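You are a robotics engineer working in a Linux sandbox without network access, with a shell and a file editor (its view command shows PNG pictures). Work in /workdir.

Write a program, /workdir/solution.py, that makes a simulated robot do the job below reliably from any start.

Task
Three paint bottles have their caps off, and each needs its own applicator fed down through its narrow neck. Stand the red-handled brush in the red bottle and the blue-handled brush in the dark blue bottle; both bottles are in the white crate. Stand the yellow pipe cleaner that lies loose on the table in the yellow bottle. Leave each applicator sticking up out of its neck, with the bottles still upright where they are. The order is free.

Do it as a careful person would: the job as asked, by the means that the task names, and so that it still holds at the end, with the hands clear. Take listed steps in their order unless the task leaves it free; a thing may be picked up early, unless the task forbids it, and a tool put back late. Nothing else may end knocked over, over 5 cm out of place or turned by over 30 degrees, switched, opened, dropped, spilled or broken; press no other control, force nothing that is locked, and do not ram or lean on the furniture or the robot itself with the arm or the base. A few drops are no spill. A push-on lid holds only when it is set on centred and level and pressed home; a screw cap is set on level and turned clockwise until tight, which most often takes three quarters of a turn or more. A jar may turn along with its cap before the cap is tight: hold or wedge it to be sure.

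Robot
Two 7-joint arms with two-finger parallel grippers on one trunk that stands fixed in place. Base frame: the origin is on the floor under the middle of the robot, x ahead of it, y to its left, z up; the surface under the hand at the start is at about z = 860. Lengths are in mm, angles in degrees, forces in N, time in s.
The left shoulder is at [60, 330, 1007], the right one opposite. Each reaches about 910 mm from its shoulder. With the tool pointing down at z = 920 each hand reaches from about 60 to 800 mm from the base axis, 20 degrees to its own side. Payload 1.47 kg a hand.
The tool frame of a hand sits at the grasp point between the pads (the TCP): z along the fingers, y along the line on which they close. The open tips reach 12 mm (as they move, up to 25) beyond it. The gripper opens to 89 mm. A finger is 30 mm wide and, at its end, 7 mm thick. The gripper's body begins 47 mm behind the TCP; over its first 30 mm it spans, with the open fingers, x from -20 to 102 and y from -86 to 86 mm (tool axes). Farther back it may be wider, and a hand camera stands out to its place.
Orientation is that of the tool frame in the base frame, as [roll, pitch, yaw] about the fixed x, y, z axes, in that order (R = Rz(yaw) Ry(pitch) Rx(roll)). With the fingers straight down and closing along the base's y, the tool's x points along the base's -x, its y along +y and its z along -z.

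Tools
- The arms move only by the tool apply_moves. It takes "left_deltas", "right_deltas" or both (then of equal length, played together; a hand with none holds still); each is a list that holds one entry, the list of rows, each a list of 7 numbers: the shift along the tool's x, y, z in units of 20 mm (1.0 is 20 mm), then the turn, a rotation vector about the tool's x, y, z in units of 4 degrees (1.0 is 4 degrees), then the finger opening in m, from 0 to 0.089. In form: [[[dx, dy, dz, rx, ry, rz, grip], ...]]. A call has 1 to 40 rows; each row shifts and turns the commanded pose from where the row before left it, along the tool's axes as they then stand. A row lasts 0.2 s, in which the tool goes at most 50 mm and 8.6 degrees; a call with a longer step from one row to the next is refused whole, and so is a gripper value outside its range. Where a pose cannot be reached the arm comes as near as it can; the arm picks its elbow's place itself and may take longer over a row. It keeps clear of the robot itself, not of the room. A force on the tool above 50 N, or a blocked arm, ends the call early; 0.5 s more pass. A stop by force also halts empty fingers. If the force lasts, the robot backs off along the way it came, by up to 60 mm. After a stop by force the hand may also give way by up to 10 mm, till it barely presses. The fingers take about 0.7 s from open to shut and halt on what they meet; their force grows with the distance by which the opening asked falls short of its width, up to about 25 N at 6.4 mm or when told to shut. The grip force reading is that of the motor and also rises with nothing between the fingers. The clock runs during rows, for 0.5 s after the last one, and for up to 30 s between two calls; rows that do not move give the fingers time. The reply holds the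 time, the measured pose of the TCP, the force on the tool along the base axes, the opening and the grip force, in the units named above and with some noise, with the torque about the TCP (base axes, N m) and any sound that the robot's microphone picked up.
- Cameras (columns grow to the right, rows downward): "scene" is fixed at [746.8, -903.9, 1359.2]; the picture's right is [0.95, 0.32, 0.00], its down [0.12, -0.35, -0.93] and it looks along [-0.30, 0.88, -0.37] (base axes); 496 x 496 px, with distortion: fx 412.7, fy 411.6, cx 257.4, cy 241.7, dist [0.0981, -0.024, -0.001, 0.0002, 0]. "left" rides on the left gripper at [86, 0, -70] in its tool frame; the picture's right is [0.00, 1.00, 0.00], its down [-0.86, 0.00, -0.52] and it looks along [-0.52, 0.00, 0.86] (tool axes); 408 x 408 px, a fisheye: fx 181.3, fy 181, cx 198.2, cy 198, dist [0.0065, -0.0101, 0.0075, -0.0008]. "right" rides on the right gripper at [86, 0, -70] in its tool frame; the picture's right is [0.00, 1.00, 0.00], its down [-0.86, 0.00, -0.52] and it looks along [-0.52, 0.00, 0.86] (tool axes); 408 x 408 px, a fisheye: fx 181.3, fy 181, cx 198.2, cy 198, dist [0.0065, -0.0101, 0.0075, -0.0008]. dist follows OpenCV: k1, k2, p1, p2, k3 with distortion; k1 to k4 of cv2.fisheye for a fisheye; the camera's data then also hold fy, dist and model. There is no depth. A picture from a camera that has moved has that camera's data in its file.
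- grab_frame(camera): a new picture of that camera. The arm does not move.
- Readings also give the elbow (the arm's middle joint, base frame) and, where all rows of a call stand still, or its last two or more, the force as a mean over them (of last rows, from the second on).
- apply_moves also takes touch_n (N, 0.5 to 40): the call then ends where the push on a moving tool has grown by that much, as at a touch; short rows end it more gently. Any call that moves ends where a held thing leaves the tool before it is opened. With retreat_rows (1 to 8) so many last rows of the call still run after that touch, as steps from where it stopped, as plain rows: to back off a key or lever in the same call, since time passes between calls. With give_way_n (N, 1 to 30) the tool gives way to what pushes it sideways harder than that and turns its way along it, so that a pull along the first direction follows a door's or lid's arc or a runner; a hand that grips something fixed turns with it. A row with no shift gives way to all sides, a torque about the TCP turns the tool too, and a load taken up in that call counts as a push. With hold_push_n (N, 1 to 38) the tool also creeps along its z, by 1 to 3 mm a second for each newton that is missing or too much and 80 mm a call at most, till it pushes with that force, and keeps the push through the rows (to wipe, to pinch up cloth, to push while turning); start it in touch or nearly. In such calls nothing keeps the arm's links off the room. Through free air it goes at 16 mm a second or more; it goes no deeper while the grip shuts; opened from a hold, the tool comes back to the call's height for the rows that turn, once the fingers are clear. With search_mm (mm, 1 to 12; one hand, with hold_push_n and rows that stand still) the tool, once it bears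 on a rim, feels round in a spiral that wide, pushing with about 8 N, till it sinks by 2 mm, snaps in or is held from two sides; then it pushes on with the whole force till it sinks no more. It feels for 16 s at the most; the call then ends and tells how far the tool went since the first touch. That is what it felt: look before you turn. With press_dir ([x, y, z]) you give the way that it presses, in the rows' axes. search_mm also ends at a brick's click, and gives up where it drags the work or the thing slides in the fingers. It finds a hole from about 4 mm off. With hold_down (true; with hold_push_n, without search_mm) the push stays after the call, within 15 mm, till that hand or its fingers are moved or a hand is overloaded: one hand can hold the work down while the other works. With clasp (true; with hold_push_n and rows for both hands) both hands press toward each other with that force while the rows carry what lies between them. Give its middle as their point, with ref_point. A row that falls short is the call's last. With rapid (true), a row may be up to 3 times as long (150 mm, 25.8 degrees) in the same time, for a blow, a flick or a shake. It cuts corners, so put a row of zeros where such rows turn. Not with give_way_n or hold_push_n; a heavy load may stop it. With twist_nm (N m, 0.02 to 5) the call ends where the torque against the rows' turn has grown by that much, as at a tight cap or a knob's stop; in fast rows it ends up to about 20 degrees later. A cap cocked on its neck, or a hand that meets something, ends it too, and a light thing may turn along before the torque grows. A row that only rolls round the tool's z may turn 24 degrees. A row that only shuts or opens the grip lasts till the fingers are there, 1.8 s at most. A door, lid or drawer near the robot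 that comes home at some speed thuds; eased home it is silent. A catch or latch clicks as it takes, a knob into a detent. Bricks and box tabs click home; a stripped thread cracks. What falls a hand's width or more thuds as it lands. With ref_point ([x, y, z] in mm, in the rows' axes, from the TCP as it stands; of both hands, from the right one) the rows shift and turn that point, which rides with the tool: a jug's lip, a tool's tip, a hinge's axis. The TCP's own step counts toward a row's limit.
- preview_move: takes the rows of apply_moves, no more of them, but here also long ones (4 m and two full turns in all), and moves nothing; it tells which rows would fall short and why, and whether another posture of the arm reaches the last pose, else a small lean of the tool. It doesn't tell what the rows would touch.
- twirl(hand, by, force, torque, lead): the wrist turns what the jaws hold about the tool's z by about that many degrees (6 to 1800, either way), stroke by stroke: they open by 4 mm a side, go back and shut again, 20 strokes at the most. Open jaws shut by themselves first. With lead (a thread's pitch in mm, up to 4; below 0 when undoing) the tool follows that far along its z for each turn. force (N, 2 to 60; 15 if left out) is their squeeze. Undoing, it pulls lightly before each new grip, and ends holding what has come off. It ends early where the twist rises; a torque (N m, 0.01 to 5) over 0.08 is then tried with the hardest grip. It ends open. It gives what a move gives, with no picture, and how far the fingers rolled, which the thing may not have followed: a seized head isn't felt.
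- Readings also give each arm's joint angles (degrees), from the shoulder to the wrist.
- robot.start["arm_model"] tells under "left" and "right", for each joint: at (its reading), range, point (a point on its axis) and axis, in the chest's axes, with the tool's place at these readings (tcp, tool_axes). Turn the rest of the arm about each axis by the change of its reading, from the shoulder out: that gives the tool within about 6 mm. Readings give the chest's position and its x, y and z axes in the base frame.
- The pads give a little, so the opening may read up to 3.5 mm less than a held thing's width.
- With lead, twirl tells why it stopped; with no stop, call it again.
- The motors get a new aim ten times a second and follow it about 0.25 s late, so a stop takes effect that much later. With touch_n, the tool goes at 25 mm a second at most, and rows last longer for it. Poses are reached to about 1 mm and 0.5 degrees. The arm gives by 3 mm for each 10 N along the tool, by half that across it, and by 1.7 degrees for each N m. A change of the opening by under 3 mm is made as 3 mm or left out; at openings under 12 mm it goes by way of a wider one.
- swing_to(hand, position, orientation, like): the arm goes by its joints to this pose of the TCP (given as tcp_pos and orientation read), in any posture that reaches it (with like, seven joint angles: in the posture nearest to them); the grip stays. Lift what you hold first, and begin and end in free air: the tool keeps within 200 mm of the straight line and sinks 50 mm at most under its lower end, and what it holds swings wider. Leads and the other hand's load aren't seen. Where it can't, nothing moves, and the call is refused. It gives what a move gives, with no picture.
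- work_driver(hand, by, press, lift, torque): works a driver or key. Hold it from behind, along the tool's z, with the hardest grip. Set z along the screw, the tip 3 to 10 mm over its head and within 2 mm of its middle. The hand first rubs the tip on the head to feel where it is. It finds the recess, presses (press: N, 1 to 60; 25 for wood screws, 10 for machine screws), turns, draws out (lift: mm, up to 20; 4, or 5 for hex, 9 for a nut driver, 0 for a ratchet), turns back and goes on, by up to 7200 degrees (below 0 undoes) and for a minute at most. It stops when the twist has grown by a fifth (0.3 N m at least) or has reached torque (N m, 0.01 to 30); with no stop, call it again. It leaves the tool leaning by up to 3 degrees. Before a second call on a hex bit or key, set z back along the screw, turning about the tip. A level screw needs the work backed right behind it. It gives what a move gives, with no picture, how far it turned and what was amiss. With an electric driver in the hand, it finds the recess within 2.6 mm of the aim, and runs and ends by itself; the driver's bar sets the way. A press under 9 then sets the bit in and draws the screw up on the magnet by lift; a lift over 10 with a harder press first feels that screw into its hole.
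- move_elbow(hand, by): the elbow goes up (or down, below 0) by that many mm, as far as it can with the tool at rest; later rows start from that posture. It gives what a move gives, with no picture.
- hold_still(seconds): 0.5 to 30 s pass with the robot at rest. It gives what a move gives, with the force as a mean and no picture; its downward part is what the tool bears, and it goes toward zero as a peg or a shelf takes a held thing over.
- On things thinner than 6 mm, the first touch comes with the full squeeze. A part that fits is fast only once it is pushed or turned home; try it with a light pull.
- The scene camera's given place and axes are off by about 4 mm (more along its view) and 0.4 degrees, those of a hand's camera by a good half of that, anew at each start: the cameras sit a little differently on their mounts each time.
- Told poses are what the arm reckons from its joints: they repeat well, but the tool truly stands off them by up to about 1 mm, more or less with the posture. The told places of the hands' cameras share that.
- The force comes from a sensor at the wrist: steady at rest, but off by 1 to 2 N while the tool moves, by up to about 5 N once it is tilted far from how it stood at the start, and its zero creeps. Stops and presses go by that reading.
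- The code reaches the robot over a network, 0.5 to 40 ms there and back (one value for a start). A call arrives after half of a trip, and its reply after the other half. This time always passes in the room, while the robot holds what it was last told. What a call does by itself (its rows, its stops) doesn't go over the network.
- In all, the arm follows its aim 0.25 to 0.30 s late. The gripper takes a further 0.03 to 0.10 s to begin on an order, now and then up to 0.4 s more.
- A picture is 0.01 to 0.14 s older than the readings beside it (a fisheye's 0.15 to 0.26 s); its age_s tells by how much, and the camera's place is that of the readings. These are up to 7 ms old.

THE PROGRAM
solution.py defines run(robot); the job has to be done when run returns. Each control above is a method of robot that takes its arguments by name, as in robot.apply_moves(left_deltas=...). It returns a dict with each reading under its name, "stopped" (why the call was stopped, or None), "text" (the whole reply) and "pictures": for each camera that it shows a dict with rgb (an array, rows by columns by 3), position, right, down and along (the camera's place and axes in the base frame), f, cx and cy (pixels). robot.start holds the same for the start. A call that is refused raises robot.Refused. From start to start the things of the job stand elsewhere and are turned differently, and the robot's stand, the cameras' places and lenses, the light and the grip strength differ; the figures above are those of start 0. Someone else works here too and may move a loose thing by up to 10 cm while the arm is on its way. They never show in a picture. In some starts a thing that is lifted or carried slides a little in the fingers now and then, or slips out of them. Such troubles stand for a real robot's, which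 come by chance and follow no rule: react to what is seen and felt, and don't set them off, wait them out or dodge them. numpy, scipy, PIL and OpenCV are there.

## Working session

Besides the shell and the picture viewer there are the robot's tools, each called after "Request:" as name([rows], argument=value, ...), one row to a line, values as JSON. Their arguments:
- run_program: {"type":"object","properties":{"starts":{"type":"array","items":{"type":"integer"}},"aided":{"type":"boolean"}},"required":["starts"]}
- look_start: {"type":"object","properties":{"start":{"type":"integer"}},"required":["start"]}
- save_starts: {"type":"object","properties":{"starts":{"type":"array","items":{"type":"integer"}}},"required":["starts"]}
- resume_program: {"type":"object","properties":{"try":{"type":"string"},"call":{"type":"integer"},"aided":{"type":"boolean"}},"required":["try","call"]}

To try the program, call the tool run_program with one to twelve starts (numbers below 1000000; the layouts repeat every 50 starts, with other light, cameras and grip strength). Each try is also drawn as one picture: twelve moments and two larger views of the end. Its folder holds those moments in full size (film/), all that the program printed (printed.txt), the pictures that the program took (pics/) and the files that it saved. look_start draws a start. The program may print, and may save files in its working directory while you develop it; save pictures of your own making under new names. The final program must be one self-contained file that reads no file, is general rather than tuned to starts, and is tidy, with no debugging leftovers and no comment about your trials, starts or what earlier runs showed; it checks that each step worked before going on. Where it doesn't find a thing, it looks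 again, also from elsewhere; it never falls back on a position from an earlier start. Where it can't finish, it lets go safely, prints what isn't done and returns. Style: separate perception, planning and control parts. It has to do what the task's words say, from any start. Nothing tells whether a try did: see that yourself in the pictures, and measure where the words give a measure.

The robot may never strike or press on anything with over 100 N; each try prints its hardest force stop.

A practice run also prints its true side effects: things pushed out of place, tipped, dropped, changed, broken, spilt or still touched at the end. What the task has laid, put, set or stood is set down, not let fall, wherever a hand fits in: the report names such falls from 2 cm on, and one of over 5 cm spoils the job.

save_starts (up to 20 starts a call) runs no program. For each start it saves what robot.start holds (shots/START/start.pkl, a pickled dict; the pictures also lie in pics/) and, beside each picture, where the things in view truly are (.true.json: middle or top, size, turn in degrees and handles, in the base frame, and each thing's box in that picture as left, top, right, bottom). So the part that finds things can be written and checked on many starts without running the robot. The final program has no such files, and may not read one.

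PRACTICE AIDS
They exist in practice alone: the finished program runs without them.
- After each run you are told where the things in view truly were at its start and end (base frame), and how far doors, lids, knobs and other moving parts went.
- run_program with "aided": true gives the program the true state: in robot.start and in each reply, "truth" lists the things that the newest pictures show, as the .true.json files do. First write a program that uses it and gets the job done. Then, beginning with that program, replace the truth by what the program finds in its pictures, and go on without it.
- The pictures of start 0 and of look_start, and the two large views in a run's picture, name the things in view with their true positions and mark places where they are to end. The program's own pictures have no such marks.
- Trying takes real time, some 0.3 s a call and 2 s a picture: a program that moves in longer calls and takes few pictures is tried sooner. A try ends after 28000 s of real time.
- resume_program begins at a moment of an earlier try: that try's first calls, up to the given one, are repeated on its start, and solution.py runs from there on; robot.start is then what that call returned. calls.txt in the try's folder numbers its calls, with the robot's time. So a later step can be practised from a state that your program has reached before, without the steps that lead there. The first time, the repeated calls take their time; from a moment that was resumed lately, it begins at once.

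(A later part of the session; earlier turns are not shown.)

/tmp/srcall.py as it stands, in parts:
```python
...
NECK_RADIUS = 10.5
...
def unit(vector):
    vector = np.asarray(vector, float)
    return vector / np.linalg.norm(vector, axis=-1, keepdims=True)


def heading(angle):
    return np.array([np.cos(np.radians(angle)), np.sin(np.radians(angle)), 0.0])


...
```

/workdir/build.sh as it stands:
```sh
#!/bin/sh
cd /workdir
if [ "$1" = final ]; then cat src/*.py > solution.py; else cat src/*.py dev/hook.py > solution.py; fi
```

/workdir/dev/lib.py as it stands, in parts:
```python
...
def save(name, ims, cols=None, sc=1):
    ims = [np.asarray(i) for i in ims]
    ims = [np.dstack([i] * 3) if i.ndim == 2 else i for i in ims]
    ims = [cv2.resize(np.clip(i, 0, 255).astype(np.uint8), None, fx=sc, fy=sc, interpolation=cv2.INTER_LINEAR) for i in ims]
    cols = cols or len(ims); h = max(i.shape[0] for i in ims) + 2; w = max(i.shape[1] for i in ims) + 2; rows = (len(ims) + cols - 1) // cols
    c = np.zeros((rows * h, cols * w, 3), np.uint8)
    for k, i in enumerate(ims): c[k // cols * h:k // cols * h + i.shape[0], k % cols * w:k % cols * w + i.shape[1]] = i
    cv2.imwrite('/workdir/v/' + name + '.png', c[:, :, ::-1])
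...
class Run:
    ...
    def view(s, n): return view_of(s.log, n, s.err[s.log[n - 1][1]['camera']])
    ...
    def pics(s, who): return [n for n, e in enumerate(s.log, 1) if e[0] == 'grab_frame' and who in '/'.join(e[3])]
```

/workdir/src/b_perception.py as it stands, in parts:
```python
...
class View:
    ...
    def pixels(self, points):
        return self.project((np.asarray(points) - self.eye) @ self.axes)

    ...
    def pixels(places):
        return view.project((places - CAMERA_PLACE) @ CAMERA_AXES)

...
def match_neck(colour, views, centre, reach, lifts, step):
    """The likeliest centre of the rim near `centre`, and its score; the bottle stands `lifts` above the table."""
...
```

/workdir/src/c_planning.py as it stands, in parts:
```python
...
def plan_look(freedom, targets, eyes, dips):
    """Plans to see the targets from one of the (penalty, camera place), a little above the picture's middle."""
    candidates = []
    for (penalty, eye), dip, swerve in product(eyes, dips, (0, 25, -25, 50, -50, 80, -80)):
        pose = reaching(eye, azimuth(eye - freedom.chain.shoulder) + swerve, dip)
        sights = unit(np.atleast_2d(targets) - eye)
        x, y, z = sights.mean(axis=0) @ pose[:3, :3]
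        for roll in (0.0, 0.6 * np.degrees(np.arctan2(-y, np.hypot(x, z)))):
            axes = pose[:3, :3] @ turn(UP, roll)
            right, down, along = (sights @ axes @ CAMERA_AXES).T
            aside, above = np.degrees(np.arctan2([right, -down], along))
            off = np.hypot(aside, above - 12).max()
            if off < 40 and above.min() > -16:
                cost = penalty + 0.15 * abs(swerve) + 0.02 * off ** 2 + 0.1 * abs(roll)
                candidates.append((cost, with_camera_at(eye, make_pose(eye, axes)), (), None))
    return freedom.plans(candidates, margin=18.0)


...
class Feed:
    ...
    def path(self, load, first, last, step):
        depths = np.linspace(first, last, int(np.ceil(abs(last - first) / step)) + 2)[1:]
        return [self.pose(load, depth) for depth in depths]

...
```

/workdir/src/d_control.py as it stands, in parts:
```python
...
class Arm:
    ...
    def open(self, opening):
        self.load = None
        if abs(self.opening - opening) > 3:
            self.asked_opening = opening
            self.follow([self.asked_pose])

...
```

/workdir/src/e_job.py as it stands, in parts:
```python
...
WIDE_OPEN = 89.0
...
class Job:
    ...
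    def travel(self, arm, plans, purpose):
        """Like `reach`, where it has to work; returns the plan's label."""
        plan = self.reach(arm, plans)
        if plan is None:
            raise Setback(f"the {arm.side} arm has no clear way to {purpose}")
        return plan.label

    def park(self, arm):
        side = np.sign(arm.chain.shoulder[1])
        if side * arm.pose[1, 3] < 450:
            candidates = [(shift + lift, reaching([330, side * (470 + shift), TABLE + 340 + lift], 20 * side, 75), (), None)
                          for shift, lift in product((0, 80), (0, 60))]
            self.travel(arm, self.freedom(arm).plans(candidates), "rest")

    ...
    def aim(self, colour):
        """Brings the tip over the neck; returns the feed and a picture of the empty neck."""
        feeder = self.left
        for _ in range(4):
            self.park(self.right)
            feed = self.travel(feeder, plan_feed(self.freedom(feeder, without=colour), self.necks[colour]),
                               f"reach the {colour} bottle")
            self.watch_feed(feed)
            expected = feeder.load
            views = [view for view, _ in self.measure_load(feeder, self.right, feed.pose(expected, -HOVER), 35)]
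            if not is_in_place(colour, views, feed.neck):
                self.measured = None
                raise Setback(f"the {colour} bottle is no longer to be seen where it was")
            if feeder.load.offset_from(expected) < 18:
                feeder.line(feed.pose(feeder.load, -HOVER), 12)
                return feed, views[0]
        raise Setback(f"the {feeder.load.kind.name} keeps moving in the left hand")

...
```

View /workdir/runs/011_start2/film.png

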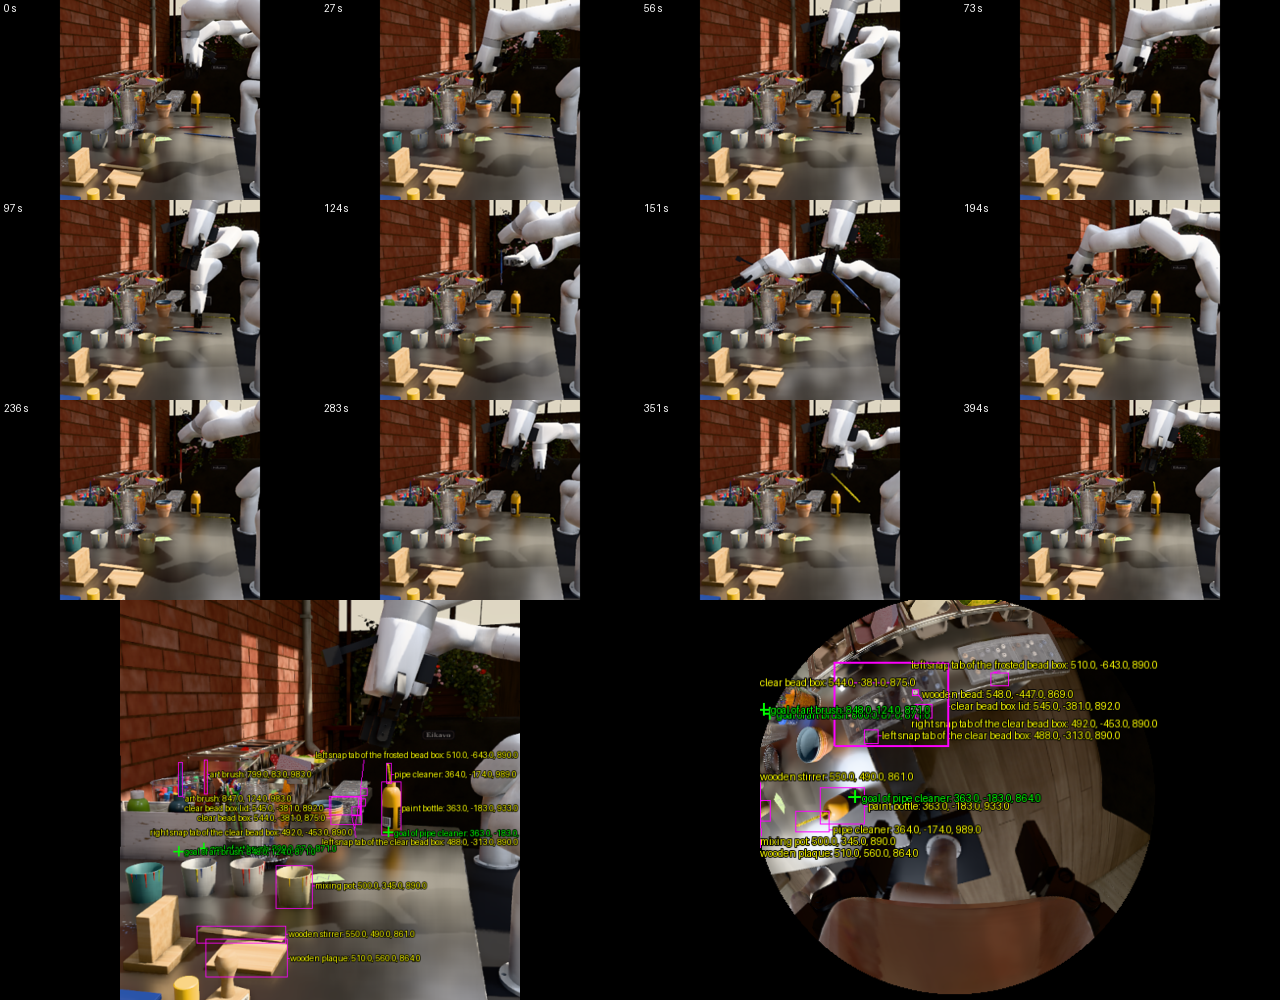

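```bash
cd /workdir && grep -n "Setback\|refused" runs/011_start2/printed.txt; sed 's/persist\/<lambda>\/stand\///' runs/011_start2/printed.txt | cut -c1-170 | tail -85 | head -80
```

```text
83:Setback: the blue bottle is no longer to be seen where it was.
202:Setback: the yellow bottle is no longer to be seen where it was.
  #151 261s apply feed/lower/line l [794.6, 89.9, 1067.3] q [18, 29, 0, 92, 0, -2, 0] F [0.6, 0.3, 0.3] w 5.2 
  #152 262s apply feed/open l [794.5, 89.7, 1068.4] q [18, 29, 0, 92, 0, -2, 0] F [0.8, 0.5, 0.2] w 54.8 
  #153 264s apply feed/line l [719.8, 114.1, 1112.5] q [18, 11, 0, 110, 0, -2, 0] F [1.1, 0.6, 0.0] w 54.8 
  #154 pic right feed/look
  #155 266s swing measure_neck/park/travel/reach/swing r [329.1, -471.2, 1200.4] q [-28, -40, 0, 117, 2, 88, -9] F [0.5, 0.0, 0.2] w 36.0 
  #156 267s apply measure_neck/open l [719.9, 114.3, 1112.8] q [18, 11, 0, 110, 0, -2, 0] F [1.0, 0.5, 0.3] w 88.8 
  #157 269s swing measure_neck/reach/swing l [293.3, -146.5, 1083.3] q [61, -11, 2, 121, 0, 39, 0] F [0.3, 0.3, 0.1] w 88.8 
  #158 pic left measure_neck/look
  #159 271s swing measure_neck/reach/swing l [356.8, -110.1, 1083.6] q [55, -11, 0, 121, 0, 40, 11] F [0.4, 0.1, 0.3] w 88.8 
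  #160 pic left measure_neck/look
  #161 273s swing measure_neck/reach/swing l [341.3, -142.7, 1083.3] q [58, -7, 1, 117, 0, 40, 0] F [0.5, 0.3, 0.3] w 88.8 
  #162 pic left measure_neck/look
  #163 276s swing pick_up/park/travel/reach/swing/swing l [484.7, 211.6, 1153.4] q [14, -23, 0, 117, 1, 64, -4] F [0.1, 0.1, 0.7] w 88.8 
  #164 278s swing pick_up/park/travel/reach/swing/swing l [329.5, 469.5, 1199.8] q [-28, -40, 0, 117, 1, 88, -8] F [-0.3, 0.2, 0.7] w 88.8 
  #165 280s apply pick_up/open r [329.5, -470.0, 1200.2] q [-28, -40, 0, 116, 2, 88, -8] F [0.3, -0.4, 0.3] w 88.8 
  #166 283s swing pick_up/reach/swing r [243.5, -173.3, 1085.1] q [41, -46, 0, 135, 0, 91, -138] F [0.3, 0.1, -0.3] w 88.8 
  #167 pic right pick_up/pinch/look
  #168 285s apply pick_up/pinch/open r [243.7, -173.6, 1085.3] q [41, -46, 0, 135, 0, 91, -138] F [0.3, 0.0, 0.1] w 23.6 
  #169 292s apply pick_up/pinch/feel r [243.7, -173.4, 913.4] q [41, -46, 0, 163, 0, 62, -138] F [0.1, 0.0, 0.3] w 23.6 
  #170 pic right pick_up/pinch/look
  #171 294s apply pick_up/pinch/line r [243.9, -174.6, 897.2] q [41, -44, -1, 165, -1, 59, -139] F [0.1, -0.2, 0.1] w 23.6 
  #172 296s apply pick_up/pinch/feel r [243.6, -174.8, 885.1] q [41, -43, -1, 166, -1, 56, -139] F [0.0, -0.5, 0.5] w 23.6 stopped in row 9 (right hand): the force on the
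  #173 297s apply pick_up/pinch/grip r [243.6, -174.8, 885.0] q [41, -43, -1, 166, -1, 56, -139] F [0.0, -0.3, 0.1] w 2.4 
  #174 299s apply pick_up/pinch/line r [243.3, -175.2, 1085.3] q [41, -46, -1, 135, 0, 91, -139] F [0.5, -0.2, 0.4] w 2.4 
  #175 300s swing hand_over/offer/travel/reach/swing r [243.4, -175.3, 1145.7] q [42, -42, -1, 122, 0, 99, -139] F [0.3, -0.2, -0.6] w 2.4 
  #176 303s swing hand_over/offer/travel/reach/swing r [432.4, -22.3, 1132.0] q [11, -8, -2, 132, 92, 86, -124] F [1.0, -0.8, 0.1] w 2.4 
  #177 307s swing hand_over/offer/travel/reach/swing l [328.9, 317.8, 1225.8] q [24, -47, 6, 123, -33, 93, 38] F [0.2, 0.2, 0.7] w 88.8 
  #178 309s swing hand_over/offer/travel/reach/swing l [328.4, -23.2, 1184.2] q [75, -29, 2, 136, -79, 66, 95] F [1.2, 0.7, -0.4] w 88.8 
  #179 pic left hand_over/offer/measure_load/look
  #180 310s apply hand_over/offer/measure_load/line r [434.5, -48.5, 1132.1] q [9, -8, -4, 132, 89, 89, -124] F [1.5, -0.6, 0.7] w 2.4 
  #181 pic left hand_over/offer/measure_load/look
  #182 312s apply hand_over/open l [328.7, -22.8, 1184.4] q [75, -29, 2, 136, -79, 66, 95] F [1.2, 0.5, -0.1] w 35.6 
  #183 315s swing hand_over/face_offer/travel/reach/swing/swing l [360.7, 133.6, 1112.2] q [42, -25, -2, 118, -10, 84, 5] F [0.0, 0.0, 0.4] w 35.6 
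  #184 317s swing hand_over/face_offer/travel/reach/swing/swing l [367.3, 109.7, 1317.5] q [8, -20, -6, 100, 58, 101, -84] F [0.9, -0.1, -1.3] w 35.6 
  #185 318s swing hand_over/face_offer/travel/reach/swing l [445.0, 46.6, 1257.0] q [11, -8, -1, 98, 59, 89, -89] F [0.8, -0.1, -1.0] w 35.6 
  #186 pic left hand_over/face_offer/look
  #187 320s apply hand_over/line l [440.6, 20.2, 1242.1] q [12, -8, 1, 101, 60, 84, -90] F [0.8, -0.2, -0.9] w 35.6 
  #188 321s apply hand_over/line l [434.4, -13.0, 1221.1] q [14, -8, 4, 104, 60, 78, -90] F [0.9, 0.1, -1.1] w 35.6 
  #189 322s apply hand_over/grip l [434.8, -13.1, 1220.9] q [14, -8, 4, 105, 61, 78, -90] F [2.5, -0.7, -1.0] w 2.8 
  #190 323s apply hand_over/open r [434.7, -48.2, 1131.9] q [9, -8, -4, 132, 89, 89, -124] F [1.4, -0.9, 0.1] w 36.0 
  #191 324s apply hand_over/line r [442.2, -137.6, 1132.3] q [3, -6, -12, 130, 80, 101, -124] F [0.8, -0.8, 0.5] w 36.0 
  #192 328s swing feed/aim/park/travel/reach/swing r [329.4, -470.1, 1200.2] q [-27, -40, 0, 117, 1, 88, -8] F [0.3, 0.0, -0.1] w 36.0 
  #193 330s swing feed/aim/travel/reach/swing l [434.6, -13.7, 1280.5] q [14, -6, 3, 94, 59, 83, -83] F [0.8, -0.1, -1.1] w 2.8 
  #194 331s swing feed/aim/travel/reach/swing l [433.4, -57.5, 1216.5] q [35, -12, 2, 105, 27, 53, -40] F [0.9, 0.6, 0.0] w 2.8 
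  #195 333s swing feed/aim/travel/reach/swing l [343.5, -150.9, 1271.1] q [57, -18, 1, 117, 1, 21, -1] F [0.7, 0.4, -0.4] w 2.8 
  #196 334s swing feed/aim/travel/reach/swing l [344.7, -150.5, 1210.5] q [57, -18, 1, 126, 1, 11, -2] F [1.3, 0.2, -0.3] w 2.8 
  #197 341s swing feed/aim/watch_feed/travel/reach/swing r [303.2, -263.5, 1127.2] q [-44, -34, 0, 144, 58, 119, -138] F [0.6, -0.5, 0.7] w 36.0 
  #198 pic right feed/aim/measure_load/look
  #199 342s apply feed/aim/measure_load/line l [357.4, -173.0, 1209.9] q [57, -13, 2, 122, 1, 11, -1] F [0.7, 0.4, -0.3] w 2.8 
  #200 pic right feed/aim/measure_load/look
Setback: the yellow bottle is no longer to be seen where it was.
  #201 345s swing measure_neck/park/travel/reach/swing/swing l [514.1, 201.3, 1203.5] q [14, -26, 1, 119, 1, 50, -5] F [0.6, 0.6, 0.6] w 2.8 
  #202 347s swing measure_neck/park/travel/reach/swing/swing l [329.6, 469.7, 1199.7] q [-27, -40, 0, 116, 1, 88, -8] F [0.1, 0.3, 0.6] w 2.8 
  #203 348s apply measure_neck/open r [303.3, -263.4, 1127.2] q [-44, -34, 0, 144, 58, 119, -138] F [0.8, -0.5, 0.5] w 88.4 
  #204 350s swing measure_neck/reach/swing r [312.9, -261.8, 1137.1] q [-30, -40, 0, 134, 45, 107, -105] F [0.2, -0.4, 0.4] w 88.4 
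  #205 351s swing measure_neck/reach/swing r [344.5, -274.7, 1081.8] q [-11, -47, 0, 142, 29, 80, -82] F [-0.1, -0.1, 0.4] w 88.4 
  #206 pic right measure_neck/look
  #207 353s swing measure_neck/reach/swing r [312.2, -193.4, 1082.8] q [12, -58, 0, 150, 23, 69, -61] F [0.0, -0.3, 0.1] w 88.4 
  #208 pic right measure_neck/look
  #209 354s swing measure_neck/reach/swing r [334.4, -217.1, 1082.0] q [6, -57, 1, 150, 22, 66, -48] F [-0.2, -0.3, -0.1] w 88.4 
  #210 pic right measure_neck/look
  #211 356s swing feed/aim/park/travel/reach/swing r [329.9, -469.7, 1200.3] q [-27, -40, 0, 116, 1, 88, -8] F [0.0, -0.2, 0.1] w 88.4 
  #212 359s swing feed/aim/travel/reach/swing l [501.2, 207.1, 1263.6] q [15, -26, 0, 108, 0, 60, -4] F [0.3, 0.3, 0.4] w 2.8 
  #213 361s swing feed/aim/travel/reach/swing l [344.1, -151.3, 1216.2] q [58, -18, 1, 125, 1, 12, 0] F [0.7, 0.6, -0.5] w 2.8 
  #214 367s swing feed/aim/watch_feed/travel/reach/swing r [301.5, -261.2, 1127.4] q [-45, -34, 1, 144, 58, 120, -138] F [0.8, -0.6, 0.5] w 88.4 
  #215 pic right feed/aim/measure_load/look
  #216 369s apply feed/aim/measure_load/line l [357.2, -173.9, 1216.4] q [57, -13, 2, 121, 0, 12, 0] F [0.9, 0.5, -0.4] w 2.8 
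  #217 pic right feed/aim/measure_load/look
  #218 371s apply feed/aim/line l [356.8, -172.9, 1214.7] q [57, -13, 2, 121, 0, 11, 0] F [1.1, 0.7, -0.4] w 2.8 
  #219 372s apply feed/enter/line l [356.9, -172.7, 1184.4] q [57, -12, 2, 125, 1, 6, 0] F [0.7, 0.4, -0.2] w 2.8 
  #220 376s apply feed/enter/feel l [356.5, -172.1, 1133.6] q [57, -10, 2, 132, 1, -1, 0] F [0.8, 0.4, -0.4] w 2.8 
  #221 pic right feed/enter/look
  #222 384s apply feed/lower/feel l [356.3, -172.8, 1031.5] q [56, 0, 3, 140, 2, -19, -1] F [0.8, 0.5, -0.2] w 2.8 
  #223 385s apply feed/open l [357.1, -173.1, 1030.8] q [56, 0, 2, 139, 0, -20, 0] F [0.8, 0.5, -0.4] w 55.2 
  #224 386s apply feed/line l [317.1, -105.6, 1074.0] q [58, -20, 0, 152, -5, -11, 4] F [1.0, 0.4, -0.7] w 55.2 
  #225 pic right feed/look
  #226 390s swing persist/rest/park/travel/reach/swing r [329.8, -470.3, 1200.8] q [-27, -40, 0, 116, 1, 88, -8] F [0.2, 0.3, 0.2] w 88.4 
  #227 392s swing persist/rest/park/travel/reach/swing/swing l [505.2, 216.2, 1128.1] q [14, -30, 0, 134, -1, 38, -2] F [0.3, 0.3, 0.7] w 55.2 
  #228 394s swing persist/rest/park/travel/reach/swing/swing l [330.0, 469.9, 1199.6] q [-27, -40, -1, 117, 1, 88, -8] F [0.2, 0.1, 0.6] w 55.2 
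Done: all three applicators stand in their bottles.
```

```bash
cd /workdir && cat > /tmp/t2.py <<'EOF'
import sys; sys.path.insert(0,'/workdir/dev')
from lib import *
R=Run('011')
ns=R.pics('aim/measure_load'); print(ns)
necks={'blue':np.array([848,124,1013.]),'red':np.array([800,87,1013.]),'yellow':np.array([363,-183,1006.])}
ims=[]
for (a,b),c in zip(zip(ns[::2],ns[1::2]),['blue','blue','red','yellow','yellow']):
    vs=[R.view(a),R.view(b)]; n=necks[c]
    d=vs[0].eye-n
    print(c,a,b,d,'elev',np.degrees(np.arcsin(unit(d)[2])),match_neck(c,vs,n,(12,12),[n[2]-1006],1.0))
    im=vs[1].rgb.copy(); p=vs[1].pixels(n+np.array([NECK_RADIUS*heading(t) for t in range(0,360,30)]))
    im=cv2.resize(im,None,fx=2,fy=2,interpolation=cv2.INTER_CUBIC)
    for q in p: cv2.circle(im,tuple((q*2+.5).round().astype(int)),1,(0,255,0),-1)
    ims.append(im[100:700,108:708])
save('a',ims,3,1)
EOF
python /tmp/t2.py
```

```text
[80, 82, 96, 98, 143, 145, 198, 200, 215, 217]
blue 80 82 [-109.6 -156.7  214.4] elev 48.268368831883855 (array([ 836.,  112., 1013.]), 0.0)
blue 96 98 [-177.5 -148.3  216.9] elev 43.15693514049825 (array([ 848.,  125., 1013.]), 0.48311218329275685)
red 143 145 [ -46.8 -146.4  219.1] elev 54.94477668593116 (array([ 799.,   89., 1013.]), 0.5193142361154857)
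yellow 198 200 [ -84.8 -128.6  220.4] elev 55.04447399431173 (array([ 351., -195., 1006.]), 0.0)
yellow 215 217 [ -86.2 -126.2  220.8] elev 55.305295042061154 (array([ 357., -189., 1006.]), 0.3930468866823161)
```

View /workdir/v/a.png

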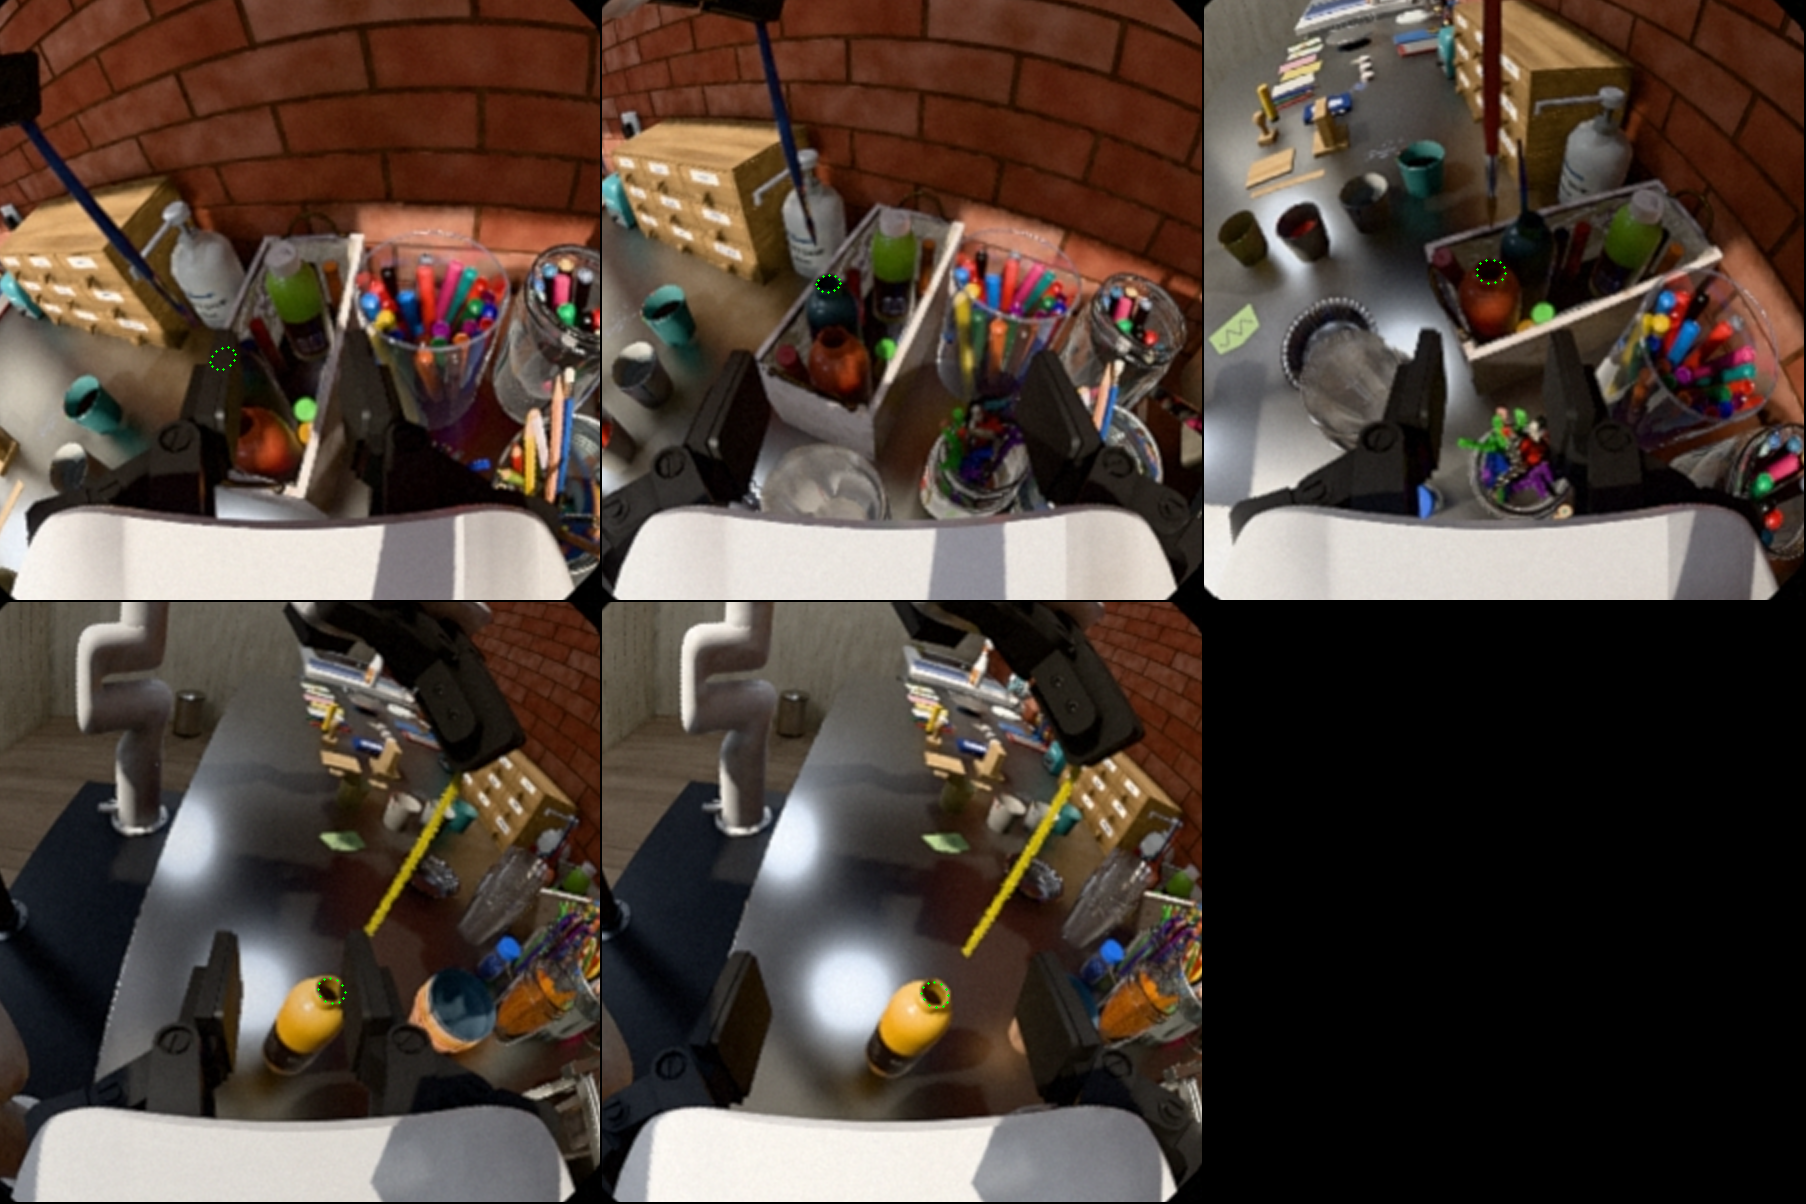

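```bash
cd /workdir && python - <<'EOF'
import re
p='src/c_planning.py'; s=open(p).read()
s=s.replace("""            if off < 40 and above.min() > -16:
""","""            behind_hand = (above < -16) | ((above < -3) & (np.abs(aside) > 12))
            if off < 40 and not behind_hand.any():
""")
open(p,'w').write(s)
p='src/e_job.py'; s=open(p).read()
s=s.replace("""            self.park(self.right)
            feed = self.travel(""","""            self.park(self.right)
            self.right.open(WIDE_OPEN)
            feed = self.travel(""")
open(p,'w').write(s)
EOF
./build.sh; python dev/fake.py 0 3 5 6
```

```text
start 0
   yellow: swerve 0 lean 0 q [ 70. -23.   0. 130.  -0.  13.   0.] eye -90 deg 190 [150. -49.  10. 151. -36. 143. 145.]
Done: all three applicators stand in their bottles.
   133 moves, joint travel 3713, top 1402, 15s
start 3
   yellow: swerve 0 lean 0 q [ 61. -37.   0. 141.  -0.  17.   0.] eye -110 deg 230 [144. -40.   1. 148. -55. 125. 126.]
Done: all three applicators stand in their bottles.
   127 moves, joint travel 3860, top 1352, 18s
start 5
   yellow: swerve 0 lean 0 q [ 35. -16.   0. 125.  -0.  12.   0.] eye -90 deg 150 [ 28. -34.  -0. 155.   0.  -4.  -0.]
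Done: all three applicators stand in their bottles.
   125 moves, joint travel 3626, top 1352, 19s
start 6
   yellow: swerve 0 lean 0 q [ 66. -46.   0. 145.  -0.  20.   0.] eye -90 deg 190 [145. -41.   1. 148. -53. 128. 135.]
Done: all three applicators stand in their bottles.
   126 moves, joint travel 3825, top 1352, 17s
```

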